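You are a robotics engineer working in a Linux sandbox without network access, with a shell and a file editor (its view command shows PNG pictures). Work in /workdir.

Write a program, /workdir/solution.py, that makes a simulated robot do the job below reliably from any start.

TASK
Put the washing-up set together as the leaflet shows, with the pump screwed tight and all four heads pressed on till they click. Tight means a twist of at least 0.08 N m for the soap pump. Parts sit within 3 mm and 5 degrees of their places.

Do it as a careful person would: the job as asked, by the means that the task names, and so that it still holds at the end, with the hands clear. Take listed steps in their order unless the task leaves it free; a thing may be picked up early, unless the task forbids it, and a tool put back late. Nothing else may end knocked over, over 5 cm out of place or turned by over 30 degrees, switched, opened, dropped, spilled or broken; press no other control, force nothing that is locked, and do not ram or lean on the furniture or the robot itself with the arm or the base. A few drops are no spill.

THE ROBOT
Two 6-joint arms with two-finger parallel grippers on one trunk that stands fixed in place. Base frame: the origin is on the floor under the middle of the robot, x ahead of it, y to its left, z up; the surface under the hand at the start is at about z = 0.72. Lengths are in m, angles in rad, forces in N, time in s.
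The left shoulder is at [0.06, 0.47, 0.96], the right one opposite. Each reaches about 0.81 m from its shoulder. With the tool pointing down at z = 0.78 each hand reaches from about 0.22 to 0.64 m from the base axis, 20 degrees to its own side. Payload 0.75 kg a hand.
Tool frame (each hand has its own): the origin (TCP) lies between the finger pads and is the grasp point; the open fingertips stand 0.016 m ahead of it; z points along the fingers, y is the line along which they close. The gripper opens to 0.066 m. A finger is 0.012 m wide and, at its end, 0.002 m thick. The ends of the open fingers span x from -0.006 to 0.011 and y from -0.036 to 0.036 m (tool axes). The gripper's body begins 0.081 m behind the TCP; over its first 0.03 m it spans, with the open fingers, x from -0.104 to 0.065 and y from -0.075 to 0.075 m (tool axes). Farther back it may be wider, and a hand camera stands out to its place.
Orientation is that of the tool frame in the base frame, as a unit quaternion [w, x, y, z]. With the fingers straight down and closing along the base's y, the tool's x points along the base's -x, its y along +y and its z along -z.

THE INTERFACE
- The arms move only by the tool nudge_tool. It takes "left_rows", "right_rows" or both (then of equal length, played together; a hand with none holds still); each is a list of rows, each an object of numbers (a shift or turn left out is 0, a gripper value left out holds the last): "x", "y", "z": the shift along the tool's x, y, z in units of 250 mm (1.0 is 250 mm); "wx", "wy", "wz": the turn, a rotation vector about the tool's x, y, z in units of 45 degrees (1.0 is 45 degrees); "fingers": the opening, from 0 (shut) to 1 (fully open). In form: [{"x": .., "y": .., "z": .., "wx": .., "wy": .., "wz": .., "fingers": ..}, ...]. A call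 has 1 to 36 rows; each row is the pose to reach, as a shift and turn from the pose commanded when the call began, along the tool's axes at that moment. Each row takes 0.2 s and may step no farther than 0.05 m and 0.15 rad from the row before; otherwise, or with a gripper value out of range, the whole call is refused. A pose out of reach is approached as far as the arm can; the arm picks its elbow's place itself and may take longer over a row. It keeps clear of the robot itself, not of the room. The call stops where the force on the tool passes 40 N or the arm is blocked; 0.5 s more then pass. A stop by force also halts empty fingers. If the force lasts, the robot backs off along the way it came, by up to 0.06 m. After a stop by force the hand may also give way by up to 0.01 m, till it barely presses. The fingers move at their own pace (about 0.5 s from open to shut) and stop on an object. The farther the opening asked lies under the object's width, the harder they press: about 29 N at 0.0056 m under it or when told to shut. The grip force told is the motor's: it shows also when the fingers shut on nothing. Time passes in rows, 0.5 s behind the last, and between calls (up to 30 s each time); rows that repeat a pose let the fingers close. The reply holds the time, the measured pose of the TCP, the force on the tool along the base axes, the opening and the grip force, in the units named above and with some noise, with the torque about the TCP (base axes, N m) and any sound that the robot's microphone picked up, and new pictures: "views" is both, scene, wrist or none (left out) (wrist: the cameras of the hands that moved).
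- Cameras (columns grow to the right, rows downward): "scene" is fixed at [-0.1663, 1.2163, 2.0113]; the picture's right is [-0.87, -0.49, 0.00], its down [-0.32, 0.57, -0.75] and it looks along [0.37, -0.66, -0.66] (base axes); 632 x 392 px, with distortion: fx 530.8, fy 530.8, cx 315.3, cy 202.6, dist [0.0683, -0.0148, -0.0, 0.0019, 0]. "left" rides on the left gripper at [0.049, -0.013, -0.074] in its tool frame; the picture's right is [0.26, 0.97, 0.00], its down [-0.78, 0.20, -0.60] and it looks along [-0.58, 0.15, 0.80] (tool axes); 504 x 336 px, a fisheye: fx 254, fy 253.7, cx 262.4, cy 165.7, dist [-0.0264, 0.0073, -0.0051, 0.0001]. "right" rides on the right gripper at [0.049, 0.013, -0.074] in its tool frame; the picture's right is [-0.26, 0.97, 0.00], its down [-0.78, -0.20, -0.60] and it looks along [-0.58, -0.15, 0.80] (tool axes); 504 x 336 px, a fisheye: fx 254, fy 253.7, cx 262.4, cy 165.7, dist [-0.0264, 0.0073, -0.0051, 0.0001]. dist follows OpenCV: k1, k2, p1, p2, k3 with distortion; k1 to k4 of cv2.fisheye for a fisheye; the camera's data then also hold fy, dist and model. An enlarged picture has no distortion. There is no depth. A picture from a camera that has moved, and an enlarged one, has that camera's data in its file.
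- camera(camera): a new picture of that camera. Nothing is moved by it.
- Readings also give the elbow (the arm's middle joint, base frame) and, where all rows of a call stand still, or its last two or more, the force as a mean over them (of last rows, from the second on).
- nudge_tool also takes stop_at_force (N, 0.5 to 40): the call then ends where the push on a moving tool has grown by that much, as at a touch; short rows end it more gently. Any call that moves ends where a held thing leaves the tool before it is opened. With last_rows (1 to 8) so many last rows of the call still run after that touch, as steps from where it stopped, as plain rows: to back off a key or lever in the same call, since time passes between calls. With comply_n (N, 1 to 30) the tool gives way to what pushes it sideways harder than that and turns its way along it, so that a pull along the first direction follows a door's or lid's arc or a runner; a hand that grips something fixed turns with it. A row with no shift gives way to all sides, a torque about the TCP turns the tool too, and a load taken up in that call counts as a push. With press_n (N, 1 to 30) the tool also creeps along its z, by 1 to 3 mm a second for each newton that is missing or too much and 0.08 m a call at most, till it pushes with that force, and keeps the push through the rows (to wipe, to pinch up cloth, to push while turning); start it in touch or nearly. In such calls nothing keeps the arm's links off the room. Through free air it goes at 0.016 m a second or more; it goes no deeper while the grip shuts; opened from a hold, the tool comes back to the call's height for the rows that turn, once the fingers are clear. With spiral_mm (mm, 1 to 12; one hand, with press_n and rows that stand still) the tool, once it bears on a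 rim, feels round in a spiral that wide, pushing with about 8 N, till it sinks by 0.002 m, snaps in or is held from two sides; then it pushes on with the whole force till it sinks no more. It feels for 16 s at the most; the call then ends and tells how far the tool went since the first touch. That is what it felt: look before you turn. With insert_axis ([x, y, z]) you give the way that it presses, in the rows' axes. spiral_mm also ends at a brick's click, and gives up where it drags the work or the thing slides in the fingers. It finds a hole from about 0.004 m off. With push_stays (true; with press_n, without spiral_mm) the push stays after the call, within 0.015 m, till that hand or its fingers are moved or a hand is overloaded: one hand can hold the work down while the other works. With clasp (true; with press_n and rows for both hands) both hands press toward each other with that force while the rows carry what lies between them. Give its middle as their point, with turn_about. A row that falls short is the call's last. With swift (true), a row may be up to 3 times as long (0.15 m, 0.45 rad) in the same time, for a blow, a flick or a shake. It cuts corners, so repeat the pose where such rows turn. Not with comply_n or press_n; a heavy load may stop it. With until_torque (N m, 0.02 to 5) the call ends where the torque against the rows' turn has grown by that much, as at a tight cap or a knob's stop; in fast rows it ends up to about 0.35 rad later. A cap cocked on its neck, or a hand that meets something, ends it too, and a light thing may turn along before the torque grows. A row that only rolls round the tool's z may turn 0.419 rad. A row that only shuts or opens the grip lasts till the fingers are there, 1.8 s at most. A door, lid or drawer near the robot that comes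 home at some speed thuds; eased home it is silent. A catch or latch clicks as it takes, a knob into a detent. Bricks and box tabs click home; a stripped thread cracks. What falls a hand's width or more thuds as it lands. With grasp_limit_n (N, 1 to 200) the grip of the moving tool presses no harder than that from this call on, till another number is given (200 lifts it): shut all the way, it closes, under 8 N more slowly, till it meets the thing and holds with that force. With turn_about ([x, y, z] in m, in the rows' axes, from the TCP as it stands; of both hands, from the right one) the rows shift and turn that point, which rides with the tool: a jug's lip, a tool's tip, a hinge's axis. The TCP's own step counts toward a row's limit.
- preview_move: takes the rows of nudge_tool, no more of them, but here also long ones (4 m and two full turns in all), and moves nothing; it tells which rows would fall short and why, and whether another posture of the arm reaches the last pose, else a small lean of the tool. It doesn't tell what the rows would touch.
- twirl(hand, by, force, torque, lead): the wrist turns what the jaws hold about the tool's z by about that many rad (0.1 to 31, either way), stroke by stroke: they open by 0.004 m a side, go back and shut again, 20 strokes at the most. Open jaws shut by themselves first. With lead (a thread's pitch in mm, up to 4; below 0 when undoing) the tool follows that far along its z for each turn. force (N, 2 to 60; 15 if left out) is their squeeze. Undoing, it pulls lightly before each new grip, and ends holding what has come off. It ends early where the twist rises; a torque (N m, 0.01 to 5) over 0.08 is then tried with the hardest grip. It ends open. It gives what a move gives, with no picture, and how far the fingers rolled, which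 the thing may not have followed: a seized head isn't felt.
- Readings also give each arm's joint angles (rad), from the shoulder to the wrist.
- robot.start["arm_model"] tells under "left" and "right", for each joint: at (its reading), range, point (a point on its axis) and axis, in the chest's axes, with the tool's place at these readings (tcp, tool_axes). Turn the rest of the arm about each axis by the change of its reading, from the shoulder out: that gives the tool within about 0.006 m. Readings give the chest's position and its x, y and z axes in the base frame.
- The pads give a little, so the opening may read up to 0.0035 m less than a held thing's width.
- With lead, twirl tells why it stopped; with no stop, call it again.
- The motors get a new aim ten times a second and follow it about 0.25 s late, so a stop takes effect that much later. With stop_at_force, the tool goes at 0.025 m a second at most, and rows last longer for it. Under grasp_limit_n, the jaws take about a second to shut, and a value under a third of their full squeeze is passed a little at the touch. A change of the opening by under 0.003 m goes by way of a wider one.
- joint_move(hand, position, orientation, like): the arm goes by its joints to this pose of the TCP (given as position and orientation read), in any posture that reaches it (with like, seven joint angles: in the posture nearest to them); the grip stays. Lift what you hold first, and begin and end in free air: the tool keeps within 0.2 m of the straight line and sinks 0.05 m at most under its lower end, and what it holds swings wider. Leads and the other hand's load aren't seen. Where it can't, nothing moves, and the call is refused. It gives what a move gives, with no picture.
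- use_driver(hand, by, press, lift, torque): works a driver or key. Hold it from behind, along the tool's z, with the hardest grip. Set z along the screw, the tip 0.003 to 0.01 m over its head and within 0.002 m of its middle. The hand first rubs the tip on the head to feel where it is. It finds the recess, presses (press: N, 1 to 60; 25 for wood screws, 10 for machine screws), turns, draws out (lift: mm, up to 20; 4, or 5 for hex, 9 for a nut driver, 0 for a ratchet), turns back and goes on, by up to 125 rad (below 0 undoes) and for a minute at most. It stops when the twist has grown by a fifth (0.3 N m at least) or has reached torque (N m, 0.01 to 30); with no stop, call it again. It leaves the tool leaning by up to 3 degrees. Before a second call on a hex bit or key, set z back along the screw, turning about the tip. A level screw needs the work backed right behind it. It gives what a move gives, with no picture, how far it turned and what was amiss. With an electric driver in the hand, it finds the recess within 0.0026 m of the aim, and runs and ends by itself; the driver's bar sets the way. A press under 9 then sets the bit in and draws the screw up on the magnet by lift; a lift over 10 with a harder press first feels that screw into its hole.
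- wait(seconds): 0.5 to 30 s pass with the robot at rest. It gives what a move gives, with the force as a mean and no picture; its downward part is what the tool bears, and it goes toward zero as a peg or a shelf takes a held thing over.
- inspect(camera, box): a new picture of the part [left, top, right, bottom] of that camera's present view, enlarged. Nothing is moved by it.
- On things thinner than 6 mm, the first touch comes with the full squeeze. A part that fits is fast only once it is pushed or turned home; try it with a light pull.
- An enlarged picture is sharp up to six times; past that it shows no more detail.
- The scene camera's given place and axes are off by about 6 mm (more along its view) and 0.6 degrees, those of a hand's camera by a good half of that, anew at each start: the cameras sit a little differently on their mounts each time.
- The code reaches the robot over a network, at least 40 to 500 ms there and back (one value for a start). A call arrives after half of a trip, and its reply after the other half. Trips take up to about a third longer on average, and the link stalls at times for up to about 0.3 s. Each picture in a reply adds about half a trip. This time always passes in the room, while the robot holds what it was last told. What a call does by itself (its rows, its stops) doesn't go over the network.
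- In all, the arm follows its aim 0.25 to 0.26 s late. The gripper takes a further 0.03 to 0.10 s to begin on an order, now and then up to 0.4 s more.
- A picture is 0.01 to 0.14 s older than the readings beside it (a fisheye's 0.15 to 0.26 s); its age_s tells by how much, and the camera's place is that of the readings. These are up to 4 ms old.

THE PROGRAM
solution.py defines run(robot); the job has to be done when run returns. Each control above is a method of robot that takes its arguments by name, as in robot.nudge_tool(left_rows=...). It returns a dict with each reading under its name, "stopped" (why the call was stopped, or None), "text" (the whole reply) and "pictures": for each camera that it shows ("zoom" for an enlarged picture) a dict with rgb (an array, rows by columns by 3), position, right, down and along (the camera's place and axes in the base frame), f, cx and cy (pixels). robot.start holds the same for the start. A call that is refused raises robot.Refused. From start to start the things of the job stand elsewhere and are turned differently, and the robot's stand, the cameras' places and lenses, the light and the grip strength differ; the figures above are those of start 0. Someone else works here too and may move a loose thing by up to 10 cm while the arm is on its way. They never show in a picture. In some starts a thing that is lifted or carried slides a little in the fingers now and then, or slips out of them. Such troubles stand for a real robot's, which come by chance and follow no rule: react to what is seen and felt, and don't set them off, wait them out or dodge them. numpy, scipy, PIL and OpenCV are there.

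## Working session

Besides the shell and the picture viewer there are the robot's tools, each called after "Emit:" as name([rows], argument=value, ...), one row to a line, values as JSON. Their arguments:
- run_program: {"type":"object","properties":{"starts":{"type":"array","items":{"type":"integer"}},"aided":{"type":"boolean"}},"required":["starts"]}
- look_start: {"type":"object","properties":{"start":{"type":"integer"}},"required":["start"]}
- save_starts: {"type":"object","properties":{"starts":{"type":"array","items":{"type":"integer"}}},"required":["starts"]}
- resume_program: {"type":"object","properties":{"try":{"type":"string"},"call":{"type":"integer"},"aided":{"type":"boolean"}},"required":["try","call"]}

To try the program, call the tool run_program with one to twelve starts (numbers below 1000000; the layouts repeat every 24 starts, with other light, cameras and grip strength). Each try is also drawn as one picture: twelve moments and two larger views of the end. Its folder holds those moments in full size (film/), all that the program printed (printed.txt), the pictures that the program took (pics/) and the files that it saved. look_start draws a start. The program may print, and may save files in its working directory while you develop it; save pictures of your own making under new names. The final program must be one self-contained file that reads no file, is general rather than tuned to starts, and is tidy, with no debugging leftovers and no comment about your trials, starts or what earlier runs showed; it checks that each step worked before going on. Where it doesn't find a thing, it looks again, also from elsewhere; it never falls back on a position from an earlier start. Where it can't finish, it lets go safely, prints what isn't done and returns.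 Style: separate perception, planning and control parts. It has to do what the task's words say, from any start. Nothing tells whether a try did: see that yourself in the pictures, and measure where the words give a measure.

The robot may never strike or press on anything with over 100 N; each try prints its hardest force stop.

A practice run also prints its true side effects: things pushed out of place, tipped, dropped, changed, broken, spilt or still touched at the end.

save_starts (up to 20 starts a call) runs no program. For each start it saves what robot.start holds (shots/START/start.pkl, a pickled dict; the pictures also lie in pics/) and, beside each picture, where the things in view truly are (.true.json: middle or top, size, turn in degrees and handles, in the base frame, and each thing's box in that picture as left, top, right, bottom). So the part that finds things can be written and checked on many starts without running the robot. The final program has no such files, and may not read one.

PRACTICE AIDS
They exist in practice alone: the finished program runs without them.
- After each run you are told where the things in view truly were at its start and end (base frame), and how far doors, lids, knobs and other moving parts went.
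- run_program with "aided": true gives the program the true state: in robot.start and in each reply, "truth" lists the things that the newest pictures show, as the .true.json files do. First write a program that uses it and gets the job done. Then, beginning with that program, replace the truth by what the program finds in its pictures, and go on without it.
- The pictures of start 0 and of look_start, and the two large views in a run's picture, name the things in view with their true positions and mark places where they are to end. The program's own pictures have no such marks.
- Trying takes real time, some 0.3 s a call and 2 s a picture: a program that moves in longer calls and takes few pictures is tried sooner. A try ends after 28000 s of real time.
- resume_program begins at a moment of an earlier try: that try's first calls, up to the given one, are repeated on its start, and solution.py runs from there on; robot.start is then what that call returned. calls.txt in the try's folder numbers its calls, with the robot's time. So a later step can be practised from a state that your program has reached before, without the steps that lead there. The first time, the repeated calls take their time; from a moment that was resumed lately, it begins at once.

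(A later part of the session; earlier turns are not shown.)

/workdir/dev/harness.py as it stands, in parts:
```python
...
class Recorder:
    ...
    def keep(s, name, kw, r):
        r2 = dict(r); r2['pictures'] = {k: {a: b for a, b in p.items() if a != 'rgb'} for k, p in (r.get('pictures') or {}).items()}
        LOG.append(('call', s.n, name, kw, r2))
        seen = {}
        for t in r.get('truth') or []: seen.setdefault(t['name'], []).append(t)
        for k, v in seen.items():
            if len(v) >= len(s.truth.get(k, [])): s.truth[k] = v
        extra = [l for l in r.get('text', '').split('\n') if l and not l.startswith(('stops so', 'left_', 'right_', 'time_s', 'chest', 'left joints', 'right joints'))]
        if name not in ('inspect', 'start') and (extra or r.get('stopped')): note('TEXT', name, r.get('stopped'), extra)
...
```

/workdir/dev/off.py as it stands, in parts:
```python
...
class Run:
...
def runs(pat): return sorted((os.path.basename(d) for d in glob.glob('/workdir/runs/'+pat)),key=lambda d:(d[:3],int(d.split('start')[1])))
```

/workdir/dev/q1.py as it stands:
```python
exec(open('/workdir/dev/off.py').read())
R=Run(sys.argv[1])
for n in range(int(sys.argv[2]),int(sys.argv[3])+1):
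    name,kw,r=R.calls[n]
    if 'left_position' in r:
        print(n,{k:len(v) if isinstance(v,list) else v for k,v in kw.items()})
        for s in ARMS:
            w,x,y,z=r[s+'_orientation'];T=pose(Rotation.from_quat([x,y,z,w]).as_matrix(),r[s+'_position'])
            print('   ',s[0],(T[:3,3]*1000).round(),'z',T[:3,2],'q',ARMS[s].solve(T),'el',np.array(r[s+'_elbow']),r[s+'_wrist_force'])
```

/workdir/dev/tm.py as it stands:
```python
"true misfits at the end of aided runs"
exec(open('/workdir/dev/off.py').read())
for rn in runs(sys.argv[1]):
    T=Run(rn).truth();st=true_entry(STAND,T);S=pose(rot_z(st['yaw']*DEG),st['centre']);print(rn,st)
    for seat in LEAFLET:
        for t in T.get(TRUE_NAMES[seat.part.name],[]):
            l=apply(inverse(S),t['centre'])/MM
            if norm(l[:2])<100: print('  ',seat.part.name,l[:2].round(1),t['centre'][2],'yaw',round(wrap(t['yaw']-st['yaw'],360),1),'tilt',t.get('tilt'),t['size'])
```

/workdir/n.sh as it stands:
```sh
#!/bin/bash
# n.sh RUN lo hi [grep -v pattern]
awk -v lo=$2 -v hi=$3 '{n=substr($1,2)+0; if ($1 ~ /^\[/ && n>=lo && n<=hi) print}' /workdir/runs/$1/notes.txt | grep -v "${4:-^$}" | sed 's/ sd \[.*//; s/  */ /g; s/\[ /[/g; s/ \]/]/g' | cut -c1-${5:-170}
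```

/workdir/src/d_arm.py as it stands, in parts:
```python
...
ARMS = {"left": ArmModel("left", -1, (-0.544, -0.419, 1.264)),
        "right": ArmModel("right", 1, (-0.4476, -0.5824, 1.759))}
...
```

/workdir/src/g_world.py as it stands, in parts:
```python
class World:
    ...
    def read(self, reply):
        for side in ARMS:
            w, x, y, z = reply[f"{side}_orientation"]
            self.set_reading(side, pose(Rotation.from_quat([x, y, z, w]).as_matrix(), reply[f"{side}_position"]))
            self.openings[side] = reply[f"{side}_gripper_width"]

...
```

Emit:
run_program(starts=[1,3,7,9,13,17], aided=true)

```text
start 1: the program ran to its end; ended at 1584 s after 1018 calls; force stops 0; side effects: none; picture: runs/028_start1/film.png
truly, at the start (base frame, m): stone sink stand middle [0.36, -0.04, 0.748], turned -4.0 degrees; white sponge holder middle [0.699, 0.277, 0.759], turned 176.0 degrees; green divider middle [0.443, 0.125, 0.768], turned -90.0 degrees; green divider middle [0.502, 0.125, 0.768], turned -90.0 degrees; green soap dispenser middle [0.545, 0.24, 0.779], turned -23.0 degrees; pink sponge block middle [0.529, -0.007, 0.762], turned -120.0 degrees; blue scouring block middle [0.559, 0.382, 0.734], turned -103.0 degrees; teal tipped brush handle middle [0.645, -0.485, 0.784], turned -90.0 degrees; orange tipped brush handle middle [0.645, -0.325, 0.784], turned -90.0 degrees; purple tipped brush handle middle [0.645, -0.405, 0.784], turned -90.0 degrees; soap pump middle [0.665, 0.136, 0.743], turned -176.0 degrees; pump head middle [0.576, 0.154, 0.739], turned -113.0 degrees; teal bottle brush head middle [0.743, -0.418, 0.755], turned -105.0 degrees; orange pot brush head middle [0.491, -0.17, 0.745], turned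 -38.0 degrees; purple sponge head middle [0.639, -0.095, 0.753], turned 39.0 degrees; beech drying board middle [0.55, 0.195, 0.749], turned -90.0 degrees
truly, at the end (base frame, m): stone sink stand middle [0.324, -0.012, 0.748], turned -4.0 degrees; white sponge holder middle [0.321, -0.039, 0.763], turned -4.0 degrees; green divider middle [0.349, -0.041, 0.775], turned -94.0 degrees; green divider middle [0.31, -0.039, 0.775], turned -94.0 degrees; green soap dispenser middle [0.284, -0.039, 0.786], turned -4.0 degrees; pink sponge block middle [0.329, -0.04, 0.778], turned -4.0 degrees; blue scouring block middle [0.369, -0.043, 0.778], turned -4.0 degrees; teal tipped brush handle middle [0.262, 0.037, 0.795], turned -8.0 degrees; orange tipped brush handle middle [0.327, 0.033, 0.795], turned -60.0 degrees; purple tipped brush handle middle [0.392, 0.028, 0.795], turned -26.0 degrees; soap pump middle [0.284, -0.039, 0.807], turned -29.0 degrees; pump head middle [0.283, -0.05, 0.864], turned -4.0 degrees; teal bottle brush head middle [0.262, 0.037, 0.875], turned -13.0 degrees; orange pot brush head middle [0.327, 0.033, 0.866], turned -52.0 degrees; purple sponge head middle [0.391, 0.028, 0.873], turned 26.0 degrees; walnut drying board middle [0.55, -0.405, 0.737], turned -90.0 degrees
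The dispenser sits 3.1 mm and 0.5 degrees from its place.
The dispenser sits 3.2 mm and 0.3 degrees from its place.
The dispenser sits 3.0 mm and 0.5 degrees from its place.
The washing-up set is put together.
calls 1018 real 1472 in calls 1253 cpu 167

start 3: the program ran to its end; ended at 2474 s after 1415 calls; force stops 0; side effects: none; picture: runs/028_start3/film.png
truly, at the start (base frame, m): stone sink stand middle [0.547, -0.008, 0.748], turned -54.0 degrees; white sponge holder middle [0.714, 0.305, 0.758], turned -45.0 degrees; green divider middle [0.443, 0.225, 0.768], turned -90.0 degrees; green divider middle [0.502, 0.225, 0.768], turned -90.0 degrees; green soap dispenser middle [0.293, 0.174, 0.77], turned -110.0 degrees; pink sponge block middle [0.326, 0.266, 0.743], turned 84.0 degrees; blue scouring block middle [0.343, 0.419, 0.734], turned 15.0 degrees; teal tipped brush handle middle [0.645, -0.385, 0.784], turned -90.0 degrees; orange tipped brush handle middle [0.645, -0.225, 0.784], turned -90.0 degrees; purple tipped brush handle middle [0.645, -0.305, 0.784], turned -90.0 degrees; soap pump middle [0.414, 0.333, 0.743], turned 120.0 degrees; pump head middle [0.548, 0.462, 0.73], turned 70.0 degrees; teal bottle brush head middle [0.381, -0.135, 0.755], turned 5.0 degrees; orange pot brush head middle [0.466, -0.299, 0.754], turned 111.0 degrees; purple sponge head middle [0.395, -0.249, 0.753], turned 129.0 degrees; beech drying board middle [0.55, 0.295, 0.749], turned -90.0 degrees
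truly, at the end (base frame, m): stone sink stand middle [0.338, -0.009, 0.748], turned -44.0 degrees; white sponge holder middle [0.319, -0.029, 0.763], turned -44.0 degrees; green divider middle [0.338, -0.049, 0.775], turned 46.0 degrees; green divider middle [0.311, -0.022, 0.775], turned -134.0 degrees; green soap dispenser middle [0.292, -0.004, 0.786], turned -134.0 degrees; pink sponge block middle [0.326, -0.034, 0.778], turned -44.0 degrees; blue scouring block middle [0.352, -0.061, 0.778], turned -44.0 degrees; teal tipped brush handle middle [0.322, 0.069, 0.795], turned -57.0 degrees; orange tipped brush handle middle [0.369, 0.024, 0.795], turned -1.0 degrees; purple tipped brush handle middle [0.416, -0.021, 0.795], turned -57.0 degrees; soap pump middle [0.292, -0.004, 0.807], turned 120.0 degrees; pump head middle [0.284, -0.012, 0.865], turned -44.0 degrees; teal bottle brush head middle [0.323, 0.069, 0.875], turned 66.0 degrees; orange pot brush head middle [0.369, 0.024, 0.865], turned -156.0 degrees; purple sponge head middle [0.416, -0.021, 0.873], turned 139.0 degrees; walnut drying board middle [0.55, -0.305, 0.737], turned -90.0 degrees
Trouble: a move ended early: stopped in row 17 (right hand): the arm was blocked (upper arm on something outside); the commanded pose is now the measured one.
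Trouble: a move ended early: stopped in row 20 (right hand): the arm was blocked (upper arm on something outside); the commanded pose is now the measured one.
The dispenser sits 2.6 mm and 0.2 degrees from its place.
The dispenser sits 3.2 mm and 0.4 degrees from its place.
Trouble: the blue block does not go all the way down.
Trouble: the blue block does not go all the way down.
Trouble: the blue block does not go all the way down.
The dispenser sits 2.6 mm and 0.4 degrees from its place.
The washing-up set is put together.
calls 1415 real 2268 in calls 1992 cpu 221

start 7: the program ran to its end; ended at 1775 s after 1022 calls; force stops 0; side effects: none; picture: runs/028_start7/film.png
truly, at the start (base frame, m): stone sink stand middle [0.419, -0.053, 0.748], turned -25.0 degrees; white sponge holder middle [0.666, 0.346, 0.76], turned -179.0 degrees; green divider middle [0.443, 0.175, 0.768], turned -90.0 degrees; green divider middle [0.502, 0.175, 0.768], turned -90.0 degrees; green soap dispenser middle [0.328, 0.106, 0.77], turned 160.0 degrees; pink sponge block middle [0.354, 0.27, 0.762], turned 71.0 degrees; blue scouring block middle [0.551, 0.176, 0.771], turned -94.0 degrees; teal tipped brush handle middle [0.645, -0.435, 0.784], turned -90.0 degrees; orange tipped brush handle middle [0.645, -0.275, 0.784], turned -90.0 degrees; purple tipped brush handle middle [0.645, -0.355, 0.784], turned -90.0 degrees; soap pump middle [0.736, 0.28, 0.735], turned 135.0 degrees; pump head middle [0.431, 0.398, 0.729], turned 159.0 degrees; teal bottle brush head middle [0.73, -0.325, 0.755], turned -102.0 degrees; orange pot brush head middle [0.528, -0.338, 0.754], turned -73.0 degrees; purple sponge head middle [0.656, -0.588, 0.753], turned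 -81.0 degrees; beech drying board middle [0.55, 0.245, 0.749], turned -90.0 degrees
truly, at the end (base frame, m): stone sink stand middle [0.349, 0.03, 0.748], turned -17.0 degrees; white sponge holder middle [0.341, 0.005, 0.763], turned -17.0 degrees; green divider middle [0.367, -0.003, 0.775], turned -106.0 degrees; green divider middle [0.33, 0.008, 0.775], turned -107.0 degrees; green soap dispenser middle [0.302, 0.015, 0.786], turned 164.0 degrees; pink sponge block middle [0.349, 0.003, 0.778], turned 164.0 degrees; blue scouring block middle [0.387, -0.009, 0.778], turned -16.0 degrees; teal tipped brush handle middle [0.299, 0.092, 0.795], turned -19.0 degrees; orange tipped brush handle middle [0.362, 0.073, 0.795], turned -34.0 degrees; purple tipped brush handle middle [0.424, 0.055, 0.795], turned -59.0 degrees; soap pump middle [0.302, 0.015, 0.807], turned 13.0 degrees; pump head middle [0.299, 0.005, 0.864], turned -16.0 degrees; teal bottle brush head middle [0.299, 0.092, 0.875], turned -88.0 degrees; orange pot brush head middle [0.363, 0.074, 0.866], turned 61.0 degrees; purple sponge head middle [0.425, 0.054, 0.873], turned 48.0 degrees; walnut drying board middle [0.55, -0.355, 0.737], turned -90.0 degrees
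The dispenser sits 2.0 mm and 0.3 degrees from its place.
The dispenser sits 2.3 mm and 0.4 degrees from its place.
Trouble: the orange head is not where it was.
The dispenser sits 2.5 mm and 0.3 degrees from its place.
The washing-up set is put together.
calls 1022 real 1581 in calls 1368 cpu 160

start 9: the program ran to its end; ended at 501 s after 274 calls; force stops 0; side effects: none; picture: runs/028_start9/film.png
truly, at the start (base frame, m): stone sink stand middle [0.474, -0.071, 0.748], turned 6.0 degrees; white sponge holder middle [0.757, 0.248, 0.758], turned -18.0 degrees; green divider middle [0.492, 0.175, 0.768], turned -90.0 degrees; green divider middle [0.552, 0.175, 0.768], turned -90.0 degrees; green soap dispenser middle [0.354, 0.128, 0.77], turned -145.0 degrees; pink sponge block middle [0.587, 0.306, 0.771], turned 28.0 degrees; blue scouring block middle [0.4, 0.299, 0.734], turned -52.0 degrees; teal tipped brush handle middle [0.695, -0.435, 0.784], turned -90.0 degrees; orange tipped brush handle middle [0.695, -0.275, 0.784], turned -90.0 degrees; purple tipped brush handle middle [0.695, -0.355, 0.784], turned -90.0 degrees; soap pump middle [0.672, 0.364, 0.744], turned -32.0 degrees; pump head middle [0.428, 0.06, 0.73], turned 91.0 degrees; teal bottle brush head middle [0.602, -0.341, 0.764], turned 30.0 degrees; orange pot brush head middle [0.44, -0.275, 0.745], turned 8.0 degrees; purple sponge head middle [0.654, -0.522, 0.753], turned -144.0 degrees; walnut drying board middle [0.6, -0.355, 0.737], turned -90.0 degrees
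truly, at the end (base frame, m): stone sink stand middle [0.334, 0.024, 0.748], turned 27.0 degrees; white sponge holder middle [0.757, 0.248, 0.758], turned -18.0 degrees; green divider middle [0.492, 0.175, 0.768], turned -90.0 degrees; green divider middle [0.552, 0.175, 0.768], turned -90.0 degrees; green soap dispenser middle [0.516, 0.452, 0.77], turned -90.0 degrees; pink sponge block middle [0.587, 0.306, 0.771], turned 28.0 degrees; blue scouring block middle [0.4, 0.299, 0.734], turned -52.0 degrees; teal tipped brush handle middle [0.695, -0.435, 0.784], turned -90.0 degrees; orange tipped brush handle middle [0.695, -0.275, 0.784], turned -90.0 degrees; purple tipped brush handle middle [0.695, -0.355, 0.784], turned -90.0 degrees; soap pump middle [0.672, 0.364, 0.744], turned -32.0 degrees; pump head middle [0.399, 0.174, 0.73], turned 60.0 degrees; teal bottle brush head middle [0.602, -0.341, 0.764], turned 30.0 degrees; orange pot brush head middle [0.44, -0.275, 0.745], turned 8.0 degrees; purple sponge head middle [0.654, -0.522, 0.753], turned -144.0 degrees; walnut drying board middle [0.6, -0.355, 0.737], turned -90.0 degrees
Trouble: a move ended early: out of reach.
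Trouble: a move ended early: out of reach.
Trouble: a move ended early: out of reach.
Trouble: a move ended early: out of reach.
Trouble: a move ended early: out of reach.
Trouble: a move ended early: out of reach.
Trouble: a move ended early: out of reach.
Giving up: a move ended early: out of reach.
Not done: holder on stand, divider 1 on holder, divider 2 on holder, dispenser on holder, pump on dispenser, pump head on pump, blue block on holder, pink block on holder, teal handle on stand, orange handle on stand, purple handle on stand, teal head on teal handle, orange head on orange handle, purple head on purple handle.
calls 274 real 472 in calls 329 cpu 87

start 13: the program ran to its end; ended at 443 s after 222 calls; force stops 0; side effects: none; picture: runs/028_start13/film.png
truly, at the start (base frame, m): stone sink stand middle [0.547, 0.01, 0.748], turned 93.0 degrees; white sponge holder middle [0.704, 0.371, 0.757], turned -91.0 degrees; green divider middle [0.442, 0.225, 0.768], turned -90.0 degrees; green divider middle [0.502, 0.225, 0.768], turned -90.0 degrees; green soap dispenser middle [0.495, 0.391, 0.779], turned 118.0 degrees; pink sponge block middle [0.619, 0.361, 0.771], turned -43.0 degrees; blue scouring block middle [0.416, 0.098, 0.762], turned -110.0 degrees; teal tipped brush handle middle [0.645, -0.385, 0.784], turned -90.0 degrees; orange tipped brush handle middle [0.645, -0.225, 0.784], turned -90.0 degrees; purple tipped brush handle middle [0.645, -0.305, 0.784], turned -90.0 degrees; soap pump middle [0.347, 0.123, 0.735], turned -84.0 degrees; pump head middle [0.608, 0.234, 0.739], turned 51.0 degrees; teal bottle brush head middle [0.32, -0.362, 0.738], turned 94.0 degrees; orange pot brush head middle [0.506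, -0.34, 0.754], turned -27.0 degrees; purple sponge head middle [0.383, -0.132, 0.753], turned -172.0 degrees; walnut drying board middle [0.55, -0.305, 0.737], turned -90.0 degrees
truly, at the end (base frame, m): stone sink stand middle [0.326, 0.046, 0.748], turned 95.0 degrees; white sponge holder middle [0.704, 0.371, 0.757], turned -91.0 degrees; green divider middle [0.442, 0.225, 0.768], turned -90.0 degrees; green divider middle [0.502, 0.225, 0.768], turned -90.0 degrees; green soap dispenser middle [0.495, 0.391, 0.779], turned 118.0 degrees; pink sponge block middle [0.619, 0.361, 0.771], turned -43.0 degrees; blue scouring block middle [0.521, 0.495, 0.762], turned -90.0 degrees; teal tipped brush handle middle [0.645, -0.385, 0.784], turned -90.0 degrees; purple tipped brush handle middle [0.645, -0.305, 0.784], turned -90.0 degrees; soap pump middle [0.346, 0.235, 0.736], turned 60.0 degrees; pump head middle [0.608, 0.234, 0.739], turned 51.0 degrees; teal bottle brush head middle [0.32, -0.362, 0.738], turned 94.0 degrees; orange pot brush head middle [0.506, -0.34, 0.754], turned -27.0 degrees; purple sponge head middle [0.383, -0.132, 0.753], turned -172.0 degrees; beech drying board middle [0.55, 0.295, 0.749], turned -90.0 degrees; walnut drying board middle [0.55, -0.305, 0.737], turned -90.0 degrees
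Trouble: a move ended early: out of reach.
Trouble: the holder cannot be gripped where it lies.
Trouble: the holder cannot be gripped where it lies.
Trouble: the holder cannot be gripped where it lies.
Trouble: the holder cannot be gripped where it lies.
Trouble: the holder cannot be gripped where it lies.
Trouble: the holder cannot be gripped where it lies.
Trouble: the holder cannot be gripped where it lies.
Giving up: the holder cannot be gripped where it lies.
Not done: holder on stand, divider 1 on holder, divider 2 on holder, dispenser on holder, pump on dispenser, pump head on pump, blue block on holder, pink block on holder, teal handle on stand, orange handle on stand, purple handle on stand, teal head on teal handle, orange head on orange handle, purple head on purple handle.
calls 222 real 489 in calls 287 cpu 134

start 17: the program ran to its end; ended at 1159 s after 705 calls; force stops 0; side effects: none; picture: runs/028_start17/film.png
truly, at the start (base frame, m): stone sink stand middle [0.52, -0.062, 0.748], turned -26.0 degrees; white sponge holder middle [0.357, 0.167, 0.751], turned 110.0 degrees; green divider middle [0.443, 0.175, 0.768], turned -90.0 degrees; green divider middle [0.502, 0.175, 0.768], turned -90.0 degrees; green soap dispenser middle [0.376, 0.322, 0.77], turned -161.0 degrees; pink sponge block middle [0.75, 0.31, 0.734], turned 179.0 degrees; blue scouring block middle [0.363, 0.405, 0.762], turned -94.0 degrees; teal tipped brush handle middle [0.645, -0.435, 0.784], turned -90.0 degrees; orange tipped brush handle middle [0.645, -0.275, 0.784], turned -90.0 degrees; purple tipped brush handle middle [0.645, -0.355, 0.784], turned -90.0 degrees; soap pump middle [0.635, 0.379, 0.743], turned -47.0 degrees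; pump head middle [0.492, 0.095, 0.729], turned 26.0 degrees; teal bottle brush head middle [0.597, -0.528, 0.755], turned 139.0 degrees; orange pot brush head middle [0.448, -0.598, 0.745], turned 164.0 degrees; purple sponge head middle [0.464, -0.162, 0.739], turned -13.0 degrees; walnut drying board middle [0.55, -0.355, 0.737], turned -90.0 degrees
truly, at the end (base frame, m): stone sink stand middle [0.342, 0.037, 0.748], turned -34.0 degrees; white sponge holder middle [0.327, 0.016, 0.763], turned -34.0 degrees; green divider middle [0.35, 0.001, 0.775], turned -124.0 degrees; green divider middle [0.317, 0.022, 0.775], turned -124.0 degrees; green soap dispenser middle [0.294, 0.036, 0.786], turned -124.0 degrees; pink sponge block middle [0.801, 0.319, 0.734], turned -145.0 degrees; blue scouring block middle [0.367, -0.011, 0.778], turned 147.0 degrees; teal tipped brush handle middle [0.645, -0.435, 0.784], turned -90.0 degrees; orange tipped brush handle middle [0.645, -0.275, 0.784], turned -90.0 degrees; purple tipped brush handle middle [0.645, -0.355, 0.784], turned -90.0 degrees; soap pump middle [0.294, 0.036, 0.807], turned 155.0 degrees; pump head middle [0.289, 0.027, 0.864], turned -33.0 degrees; teal bottle brush head middle [0.597, -0.528, 0.755], turned 139.0 degrees; orange pot brush head middle [0.448, -0.598, 0.745], turned 164.0 degrees; purple sponge head middle [0.464, -0.162, 0.739], turned -13.0 degrees; walnut drying board middle [0.55, -0.355, 0.737], turned -90.0 degrees
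Trouble: the holder cannot be gripped where it lies.
Trouble: a move ended early: stopped in row 2 (left hand): the held thing left the tool; the commanded pose is now the measured one.
Trouble: the fingers did not get hold of the pink block.
Trouble: the pink block cannot be gripped where it lies.
Trouble: the pink block cannot be gripped where it lies.
Trouble: the pink block cannot be gripped where it lies.
Trouble: the pink block cannot be gripped where it lies.
Trouble: the pink block cannot be gripped where it lies.
Trouble: the pink block cannot be gripped where it lies.
Giving up: the pink block cannot be gripped where it lies.
Not done: pink block on holder, teal handle on stand, orange handle on stand, purple handle on stand, teal head on teal handle, orange head on orange handle, purple head on purple handle.
calls 705 real 1118 in calls 872 cpu 181
```

```bash
cd /workdir; python dev/tm.py '028_start[137]' | grep "start\|holder\|disp\|block" | cut -c1-60; for s in 1 3 7 17; do echo == $s; grep "FITTED disp\|CHECK disp\|STROKE\|TIGHT" runs/028_start$s/notes.txt | sed 's/  */ /g; s/dispenser//; s/FITTED/F/' | cut -c1-60 | tr '\n' ';'; done
```

```text
028_start1 {'name': 'stone sink stand', 'centre': [0.324, -0
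   holder [ -1.1 -27.1] 0.763 yaw 0.0 tilt 0 [0.136, 0.06, 0
   dispenser [-38.  -29.7] 0.786 yaw 0.0 tilt 0 [0.048, 0.04
   blue block [ 47.1 -27.8] 0.778 yaw 0.0 tilt 180 [0.029, 0
   pink block [  6.9 -27.6] 0.778 yaw 0.0 tilt 0 [0.029, 0.0
028_start3 {'name': 'stone sink stand', 'centre': [0.338, -0
   holder [  0.2 -27.6] 0.763 yaw 0.0 tilt 0 [0.136, 0.06, 0
   dispenser [-36.6 -28.4] 0.786 yaw -90.0 tilt 0 [0.048, 0.
   blue block [ 46.2 -27.7] 0.778 yaw 0.0 tilt 0 [0.029, 0.0
   pink block [  8.7 -26.3] 0.778 yaw 0.0 tilt 0 [0.029, 0.0
028_start7 {'name': 'stone sink stand', 'centre': [0.349, 0.
   holder [ -0.3 -26.2] 0.763 yaw 0.0 tilt 0 [0.136, 0.06, 0
   dispenser [-40.6 -28.1] 0.786 yaw -179.0 tilt 0 [0.048, 0
   blue block [ 47.7 -26.2] 0.778 yaw 1.0 tilt 0 [0.029, 0.0
   pink block [  7.9 -25.8] 0.778 yaw -179.0 tilt 0 [0.029, 
== 1
[303] F  [ 0.5 -0.9 0.1] [ 0.1 -0. 0.1];[413] STROKE 5.3 False;[443] STROKE 5.3 False;[477] STROKE 5.3 False;[504] STROKE 3.04 True;[511] TIGHT [ 0. -0. -0.8] [-0.1 0.2 0. ] [-1.8 -0.7 0.2] [ ;[543] F  [ 0.3 -1. 0.1] [ 0. 0.2 -0. ];[615] CHECK  2 [ 0.8 -3. 0.1] [ 0.1 0.2 -0.4];[736] CHECK  2 [ 1.4 -2.8 0.1] [-0.1 0.2 -0.2];[1009] CHECK  2 [ 1.5 -2.7 0.2] [-0.2 0.2 -0.4];== 3
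[338] F  [-0. -0.7 0.4] [0. 0.2 0. ];[419] STROKE 5.3 False;[449] STROKE 5.3 False;[480] STROKE 5.3 False;[507] STROKE 3.2 True;[514] TIGHT [ 0. 0.2 -0.6] [-0.1 0.2 -0. ] [-0.7 0.6 0.7] [ ;[544] F  [ 1.5 -0.4 -0.2] [ 0.1 -0. -0.1];[649] CHECK  2 [ 2.2 -1.3 -0. ] [0.2 0.1 0. ];[871] CHECK  2 [ 2.9 -1. -0.9] [-0.2 0.2 -0.2];[1406] CHECK  2 [ 2.2 -1.1 -0.4] [-0.2 0.2 0.2];== 7
[299] F  [ 0.2 -0.2 0. ] [ 0. -0.1 -0.5];[423] STROKE 5.3 False;[452] STROKE 5.3 False;[481] STROKE 5.3 False;[504] STROKE 3.28 True;[511] TIGHT [ 0.1 0.1 -0.4] [-0.1 0.2 0. ] [-1.2 1.5 0.2] [ ;[540] F  [-0.8 -1.6 -0.1] [ 0. 0.1 -0.5];[573] F  [-0.8 -1.2 -0.1] [ 0.1 0.1 -0. ];[614] CHECK  2 [-0.7 -1.9 -0.3] [0. 0.2 0.2];[719] CHECK  2 [-1.2 -1.9 -0.5] [0. 0.2 0.3];[1012] CHECK  2 [-1.3 -2.1 -0.5] [0.1 0.2 0.2];== 17
[310] F  [-1. 0.7 -0.2] [ 0.1 -0.3 -0.3];[421] STROKE 5.3 False;[451] STROKE 5.3 False;[484] STROKE 5.3 False;[508] STROKE 2.96 True;[515] TIGHT [-0.4 1.7 0.3] [ 0.5 1.1 -0. ] [-1.7 0. -0.2] [ ;[542] F  [ 0.2 -0.2 -0.2] [ 0.1 0.2 -0.5];[585] CHECK  2 [ 0.7 -1.1 -0.1] [0.1 0.1 0.1];
```

```bash
cd /workdir && grep "TROUBLE\|TEXT\|STATE\|ROUTE\|HANDOVER\|CAUGHT" runs/028_start3/notes.txt | sed 's/  */ /g' | cut -c1-130 | head -70
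```

```text
[65] STATE stand cpu 34 real 159
[95] CAUGHT to -40.0 h 0.66 lat [-0.91 -0.35 0. ]
[121] STATE holder cpu 41 real 252
[139] ROUTE left 27 1.52
[147] CAUGHT to -40.0 h 1.02 lat [-2.36 2.4 0. ]
[179] CAUGHT to 4.0 h 14.0 lat [-1.8 0.69 0. ]
[196] STATE divider 1 cpu 56 real 358
[244] STATE divider 2 cpu 61 real 421
[289] STATE dispenser cpu 67 real 488
[338] STATE pump cpu 72 real 552
[382] STATE tighten cpu 78 real 625
[544] STATE pump head cpu 85 real 889
[578] TEXT nudge_tool stopped in row 17 (right hand): the arm was blocked (upper arm on something outside); the commanded pose is 
[578] TROUBLE a move ended early: stopped in row 17 (right hand): the arm was blocked (upper arm on something outside); the comman
[579] TEXT nudge_tool None ['the right upper arm leant on something, up to 12 N', 'hardest press of base, trunk or arm so far: 35 
[580] TEXT nudge_tool None ['the right upper arm leant on something, up to 10 N', 'hardest press of base, trunk or arm so far: 35 
[581] TEXT nudge_tool None ['hardest press of base, trunk or arm so far: 35 N']
[582] TEXT nudge_tool None ['hardest press of base, trunk or arm so far: 35 N']
[584] TEXT nudge_tool None ['hardest press of base, trunk or arm so far: 35 N']
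[587] TEXT nudge_tool None ['hardest press of base, trunk or arm so far: 35 N']
[588] TEXT nudge_tool None ['hardest press of base, trunk or arm so far: 35 N']
[590] TEXT nudge_tool None ['hardest press of base, trunk or arm so far: 35 N']
[592] TEXT nudge_tool stopped in row 20 (right hand): the arm was blocked (upper arm on something outside); the commanded pose is 
[592] TROUBLE a move ended early: stopped in row 20 (right hand): the arm was blocked (upper arm on something outside); the comman
[593] TEXT nudge_tool None ['the right upper arm leant on something, up to 10 N', 'hardest press of base, trunk or arm so far: 35 
[594] TEXT nudge_tool None ['the right upper arm leant on something, up to 8 N', 'hardest press of base, trunk or arm so far: 35 N
[595] TEXT nudge_tool None ['hardest press of base, trunk or arm so far: 35 N']
[596] TEXT nudge_tool None ['hardest press of base, trunk or arm so far: 35 N']
[598] TEXT nudge_tool None ['hardest press of base, trunk or arm so far: 35 N']
[601] TEXT nudge_tool None ['hardest press of base, trunk or arm so far: 35 N']
[602] TEXT nudge_tool None ['hardest press of base, trunk or arm so far: 35 N']
[604] TEXT nudge_tool None ['hardest press of base, trunk or arm so far: 35 N']
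[606] TEXT nudge_tool None ['hardest press of base, trunk or arm so far: 35 N']
[608] TEXT nudge_tool None ['hardest press of base, trunk or arm so far: 35 N']
[609] TEXT nudge_tool None ['hardest press of base, trunk or arm so far: 35 N']
[610] TEXT nudge_tool None ['hardest press of base, trunk or arm so far: 35 N']
[611] TEXT nudge_tool None ['hardest press of base, trunk or arm so far: 35 N']
[612] TEXT nudge_tool None ['hardest press of base, trunk or arm so far: 35 N']
[613] TEXT nudge_tool None ['hardest press of base, trunk or arm so far: 35 N']
[614] TEXT nudge_tool None ['hardest press of base, trunk or arm so far: 35 N']
[614] CAUGHT to 6.0 h 8.78 lat [-0.99 1.98 0.01]
[615] TEXT nudge_tool None ['hardest press of base, trunk or arm so far: 35 N']
[618] TEXT nudge_tool None ['hardest press of base, trunk or arm so far: 35 N']
[619] TEXT nudge_tool None ['hardest press of base, trunk or arm so far: 35 N']
[620] TEXT nudge_tool None ['hardest press of base, trunk or arm so far: 35 N']
[621] TEXT nudge_tool None ['hardest press of base, trunk or arm so far: 35 N']
[622] TEXT nudge_tool None ['hardest press of base, trunk or arm so far: 35 N']
[623] TEXT nudge_tool None ['hardest press of base, trunk or arm so far: 35 N']
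[624] TEXT nudge_tool None ['hardest press of base, trunk or arm so far: 35 N']
[624] CAUGHT to 6.0 h 9.46 lat [-0.22 1.2 0.01]
[625] TEXT nudge_tool None ['hardest press of base, trunk or arm so far: 35 N']
[628] TEXT nudge_tool None ['hardest press of base, trunk or arm so far: 35 N']
[629] TEXT nudge_tool None ['hardest press of base, trunk or arm so far: 35 N']
[630] TEXT nudge_tool None ['hardest press of base, trunk or arm so far: 35 N']
[631] TEXT nudge_tool None ['hardest press of base, trunk or arm so far: 35 N']
[632] TEXT nudge_tool None ['hardest press of base, trunk or arm so far: 35 N']
[633] TEXT nudge_tool None ['hardest press of base, trunk or arm so far: 35 N']
[634] TEXT nudge_tool None ['hardest press of base, trunk or arm so far: 35 N']
[635] TEXT nudge_tool None ['hardest press of base, trunk or arm so far: 35 N']
[636] TEXT nudge_tool None ['hardest press of base, trunk or arm so far: 35 N']
[637] TEXT nudge_tool None ['hardest press of base, trunk or arm so far: 35 N']
[638] TEXT nudge_tool None ['hardest press of base, trunk or arm so far: 35 N']
[639] TEXT nudge_tool None ['hardest press of base, trunk or arm so far: 35 N']
[640] TEXT nudge_tool None ['heard: snap', 'hardest press of base, trunk or arm so far: 35 N']
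[641] TEXT nudge_tool None ['hardest press of base, trunk or arm so far: 35 N']
[642] TEXT nudge_tool None ['hardest press of base, trunk or arm so far: 35 N']
[645] TEXT nudge_tool None ['hardest press of base, trunk or arm so far: 35 N']
[646] TEXT nudge_tool None ['hardest press of base, trunk or arm so far: 35 N']
[648] TEXT nudge_tool None ['hardest press of base, trunk or arm so far: 35 N']
[649] STATE blue block cpu 111 real 1079
```

View /workdir/runs/028_start3/film.png

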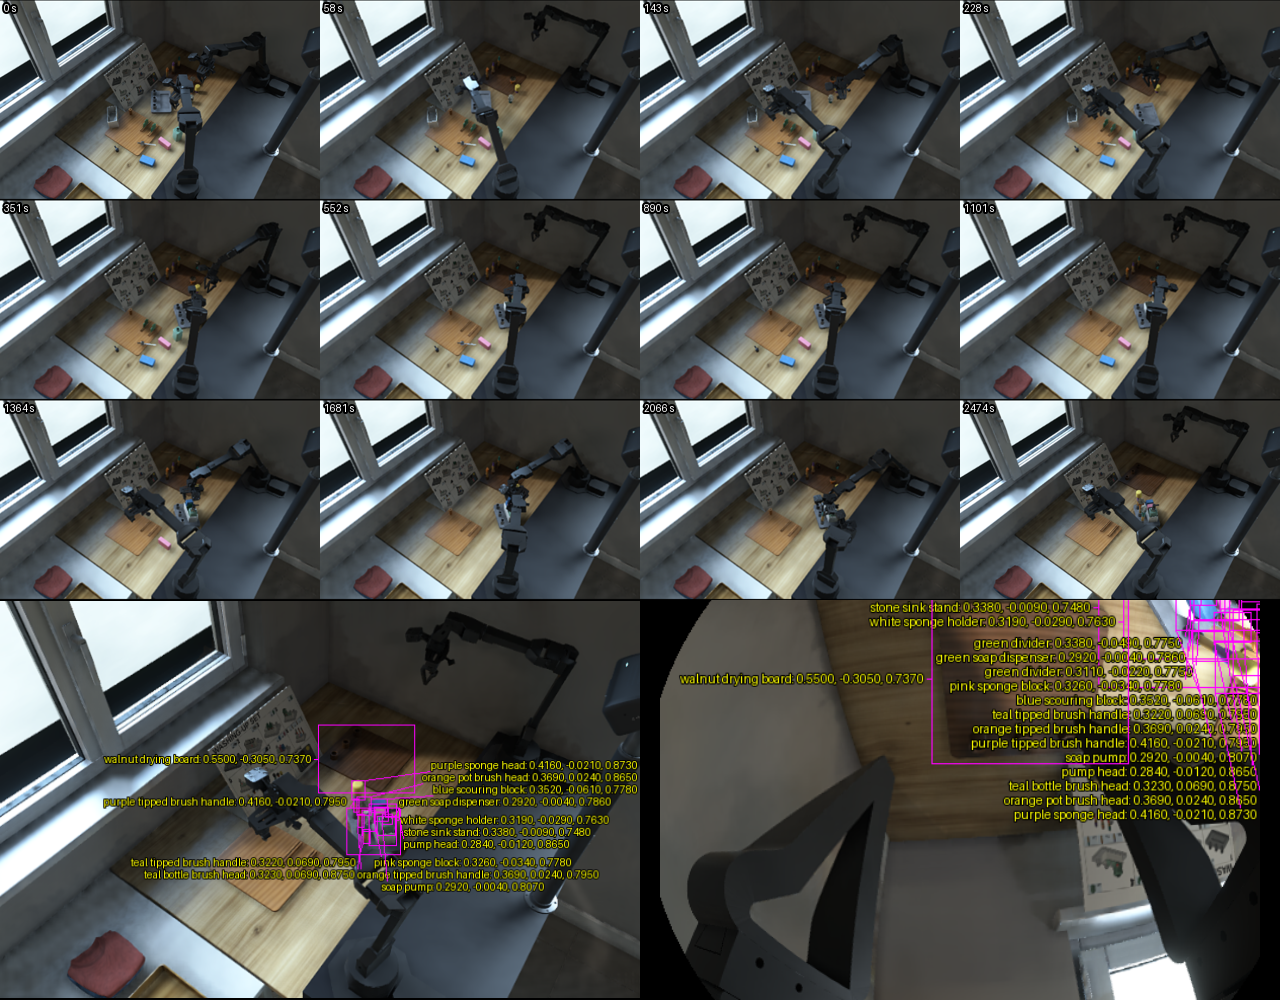

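```bash
cd /workdir && sed -i "s/'stops so', /'stops so', 'hardest press', /" dev/harness.py; sed -i '/TEXT nudge_tool None \[.hardest press/d' runs/028_start3/notes.txt; python dev/q1.py 028_start3 576 578 | cut -c1-170; python dev/q1.py 028_start3 592 592 | cut -c1-170; ./n.sh 028_start3 574 600 "line\|see" 130; python - <<'E'
exec(open('/workdir/dev/off.py').read())
for r in runs('028*')+runs('020*'):
    R=Run(r)
    for s in ARMS:
        E=np.array([c[2][s+'_elbow'] for c in R.calls.values() if s+'_elbow' in c[2]]); Q=np.array([c[2][s+'_joint angles'] for c in R.calls.values() if s+'_elbow' in c[2]])
        print(r,s,E.min(0),E.max(0),Q.min(0)[:2],Q.max(0)[:2])
E
```

```text
576 {'right_rows': 16}
    l [292.  -2. 914.] z [-0.02 -0.02 -1.  ] q [ 1.1   0.64  1.1   0.03  1.39 -1.2 ] el [0.16 0.27 1.16] [-3.9, 8.0, 0.2]
    r [ 338. -116.  901.] z [-0.56  0.77 -0.3 ] q [ 0.47  0.62  1.72  1.24  1.47 -0.98] el [ 0.26 -0.37  1.17] [0.6, -0.2, 4.3]
578 {'right_rows': 21}
    l [292.  -1. 914.] z [-0.02 -0.02 -1.  ] q [ 1.1   0.65  1.09  0.03  1.4  -1.2 ] el [0.16 0.27 1.16] [-6.1, 12.5, -1.9]
    r [ 250. -205. 1050.] z [ 0.41  0.41 -0.81] q [ 1.04 -0.48  2.19 -0.2   0.83  0.8 ] el [ 0.02 -0.54  1.25] [-1.3, -1.6, -4.8]
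592 {'right_rows': 21}
    l [284.  -9. 902.] z [-0.04 -0.02 -1.  ] q [ 1.12  0.67  1.09  0.05  1.38 -1.21] el [0.16 0.26 1.16] [-5.6, 10.8, -2.0]
    r [ 241. -197. 1029.] z [ 0.48  0.4  -0.78] q [ 1.15 -0.46  2.27 -0.4   0.75  1.02] el [ 0.03 -0.54  1.25] [0.2, 1.8, 2.0]
[575] view r head 41 pitch 75 d 0.22 room 40 [0.46 0.62 1.72 1.27 1.5 -1.02]
[577] view r head -19 pitch 55 d 0.35 room 44 [1.46 -0.46 2.24 -0.37 0.78 0.98]
[578] TEXT nudge_tool stopped in row 17 (right hand): the arm was blocked (upper arm on something outside); the commanded pose is 
[578] TROUBLE a move ended early: stopped in row 17 (right hand): the arm was blocked (upper arm on something outside); the comman
[579] TEXT nudge_tool None ['the right upper arm leant on something, up to 12 N', 'hardest press of base, trunk or arm so far: 35 
[580] TEXT nudge_tool None ['the right upper arm leant on something, up to 10 N', 'hardest press of base, trunk or arm so far: 35 
[581] view r head 45 pitch 35 d 0.3 room 389 [0.66 0.57 1.31 0.51 1.41 -0.6]
[583] view r head -60 pitch 25 d 0.3 room 235 [1.28 0.79 0.81 -0.25 1.72 0.27]
[585] FIND stand 2 0.54 [335 -7 720] tilt 0 yaw -44 true-err [-3. 2. 1.] tilt 0 yaw -44.0
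[589] view r head 41 pitch 65 d 0.22 room 29 [0.46 0.58 1.78 1.29 1.47 -0.49]
[591] view r head -19 pitch 55 d 0.35 room 41 [1.48 -0.47 2.26 -0.39 0.77 1.01]
[592] TEXT nudge_tool stopped in row 20 (right hand): the arm was blocked (upper arm on something outside); the commanded pose is 
[592] TROUBLE a move ended early: stopped in row 20 (right hand): the arm was blocked (upper arm on something outside); the comman
[593] TEXT nudge_tool None ['the right upper arm leant on something, up to 10 N', 'hardest press of base, trunk or arm so far: 35 
[594] TEXT nudge_tool None ['the right upper arm leant on something, up to 8 N', 'hardest press of base, trunk or arm so far: 35 N
[595] view r head 45 pitch 35 d 0.3 room 390 [0.66 0.57 1.31 0.51 1.41 -0.6]
[597] view r head -60 pitch 25 d 0.3 room 233 [1.28 0.79 0.81 -0.25 1.72 0.27]
[599] FIND stand 2 0.55 [335 -7 720] tilt 0 yaw -44 true-err [-3. 2. 1.] tilt 0 yaw -44.0
028_start1 left [0.03 0.22 1.05] [0.34 0.56 1.27] [-0.14 -0.5 ] [1.51 1.07]
028_start1 right [ 0.04 -0.54  1.04] [ 0.35 -0.23  1.27] [-0.25 -0.37] [1.58 1.09]
028_start3 left [0.04 0.22 1.05] [0.35 0.58 1.27] [-0.53 -0.29] [1.71 1.08]
028_start3 right [ 0.02 -0.54  1.07] [ 0.34 -0.19  1.27] [-0.08 -0.48] [1.42 1.01]
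028_start7 left [0.04 0.23 1.03] [0.35 0.56 1.27] [-0.42 -0.45] [1.53 1.15]
028_start7 right [ 0.05 -0.5   1.05] [ 0.35 -0.22  1.27] [-0.13 -0.28] [1.54 1.09]
028_start9 left [-0.16  0.23  1.06] [0.31 0.58 1.27] [-0.79 -1.05] [1.37 1.03]
028_start9 right [ 0.07 -0.51  1.07] [ 0.34 -0.23  1.27] [-0.17 -0.17] [1.18 1.01]
028_start13 left [0.02 0.24 1.06] [0.34 0.52 1.27] [-0.09 -0.4 ] [1.39 1.06]
028_start13 right [ 0.06 -0.47  1.07] [ 0.29 -0.23  1.27] [ 0.02 -0.18] [1.36 0.99]
028_start17 left [0.06 0.21 1.04] [0.35 0.57 1.27] [-0.41 -0.2 ] [1.37 1.13]
028_start17 right [ 0.06 -0.49  1.08] [ 0.32 -0.22  1.27] [ 0.02 -0.26] [1.48 0.98]
020_start0 left [-0.    0.18  1.06] [0.35 0.57 1.27] [-0.5 -0.4] [1.85 1.04]
020_start0 right [ 0.01 -0.48  1.05] [ 0.35 -0.2   1.27] [-0.05 -0.17] [1.78 1.07]
020_start2 left [0.   0.2  1.05] [0.35 0.53 1.27] [-0.28 -0.18] [1.81 1.07]
020_start2 right [ 0.05 -0.53  1.05] [ 0.34 -0.2   1.27] [-0.23 -0.17] [1.69 1.08]
020_start3 left [0.07 0.23 1.05] [0.35 0.5  1.27] [-0.12 -0.18] [1.35 1.07]
020_start3 right [ 0.03 -0.47  1.09] [ 0.3  -0.22  1.27] [-0.01 -0.18] [1.7  0.93]
020_start4 left [0.01 0.21 1.04] [0.33 0.52 1.27] [-0.22 -0.18] [1.84 1.12]
020_start4 right [ 0.04 -0.55  1.04] [ 0.35 -0.19  1.27] [-0.28 -0.17] [1.85 1.11]
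```

```bash
cd /workdir && grep "TROUBLE\|TEXT\|STATE\|ROUTE\|HANDOVER\|CAUGHT\|PLAN\|FIND holder" runs/028_start9/notes.txt | sed 's/  */ /g' | cut -c1-250 | head -24; grep "TROUBLE\|TEXT\|STATE\|ROUTE\|HANDOVER\|CAUGHT\|PLAN\|FIND holder" runs/028_start13/notes.txt | sed 's/  */ /g' | cut -c1-250 | head -20
```

```text
[65] FIND holder 22 0.47 [200 298 749] tilt 89 yaw 90 true-err [-587. 50. -8.] tilt 6 yaw -18.0
[116] STATE stand cpu 52 real 250
[125] PLAN dispenser aside 0.0 l p[ 0 0 73] a0 t0
[147] CAUGHT to -40.0 h -0.57 lat [-0.76 0.31 0. ]
[153] PLAN pump head aside 0.7 l p[ 0 0 12] a0 t1
[176] CAUGHT to -40.0 h -1.65 lat [-1.49 1.17 0. ]
[204] STATE holder cpu 68 real 361
[208] FIND holder 2 0.29 [150 253 770] tilt 108 yaw -90 true-err [-578. 5. 2.] tilt 6 yaw -18.0
[213] TEXT nudge_tool None ["left hand out of reach, approached as far as the arm can: row 15 (row 15: the arm would meet the robot's body; short by 0.017 m and 0.087 rad)"]
[213] TROUBLE a move ended early: out of reach
[214] STATE stand cpu 72 real 380
[223] TEXT nudge_tool None ["left hand out of reach, approached as far as the arm can: row 10 (row 10: the arm would meet the robot's body; short by 0.008 m and 0.035 rad)"]
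[223] TROUBLE a move ended early: out of reach
[224] STATE stand cpu 75 real 396
[233] TEXT nudge_tool None ["left hand out of reach, approached as far as the arm can: row 10 (row 10: the arm would meet the robot's body; short by 0.009 m and 0.035 rad)"]
[233] TROUBLE a move ended early: out of reach
[234] STATE stand cpu 77 real 411
[243] TEXT nudge_tool None ["left hand out of reach, approached as far as the arm can: row 10 (row 10: the arm would meet the robot's body; short by 0.008 m and 0.035 rad)"]
[243] TROUBLE a move ended early: out of reach
[244] STATE stand cpu 80 real 427
[253] TEXT nudge_tool None ["left hand out of reach, approached as far as the arm can: row 9 (row 9: the arm would meet the robot's body; short by 0.004 m and 0.017 rad)"]
[253] TROUBLE a move ended early: out of reach
[254] STATE stand cpu 82 real 442
[263] TEXT nudge_tool None ["left hand out of reach, approached as far as the arm can: row 11 (row 11: the arm would meet the robot's body; short by 0.008 m and 0.035 rad)"]
[65] FIND holder 22 0.52 [677 378 764] tilt 104 yaw 89 true-err [ 2. 7. -1.] tilt 14 yaw -91.0
[65] STATE stand cpu 53 real 185
[73] PLAN blue block aside 0.0 l p[ 0 0 72] a0 t0
[96] CAUGHT to -40.0 h -0.02 lat [-1.38 -0.49 -0. ]
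[114] PLAN pump aside 0.3 l p[ 0 0 85] a90 t1
[135] CAUGHT to -40.0 h 0.32 lat [-2.72 0.75 0. ]
[156] TEXT nudge_tool None ["right hand out of reach, approached as far as the arm can: row 3 (row 3: the arm would meet the robot's body; short by 0.009 m and 0.0 rad)"]
[156] TROUBLE a move ended early: out of reach
[158] STATE stand cpu 69 real 318
[163] STATE holder cpu 70 real 326
[167] FIND holder 2 0.5 [677 375 763] tilt 105 yaw 89 true-err [ 3. 3. -2.] tilt 14 yaw -91.0
[167] PLAN holder exact none
[167] PLAN holder aside none
[167] PLAN holder aside none
[167] TROUBLE the holder cannot be gripped where it lies
[168] STATE stand cpu 78 real 343
[176] FIND holder 2 0.51 [678 376 763] tilt 105 yaw 89 true-err [ 4. 4. -2.] tilt 14 yaw -91.0
[176] PLAN holder exact none
[176] PLAN holder aside none
[176] PLAN holder aside none
```

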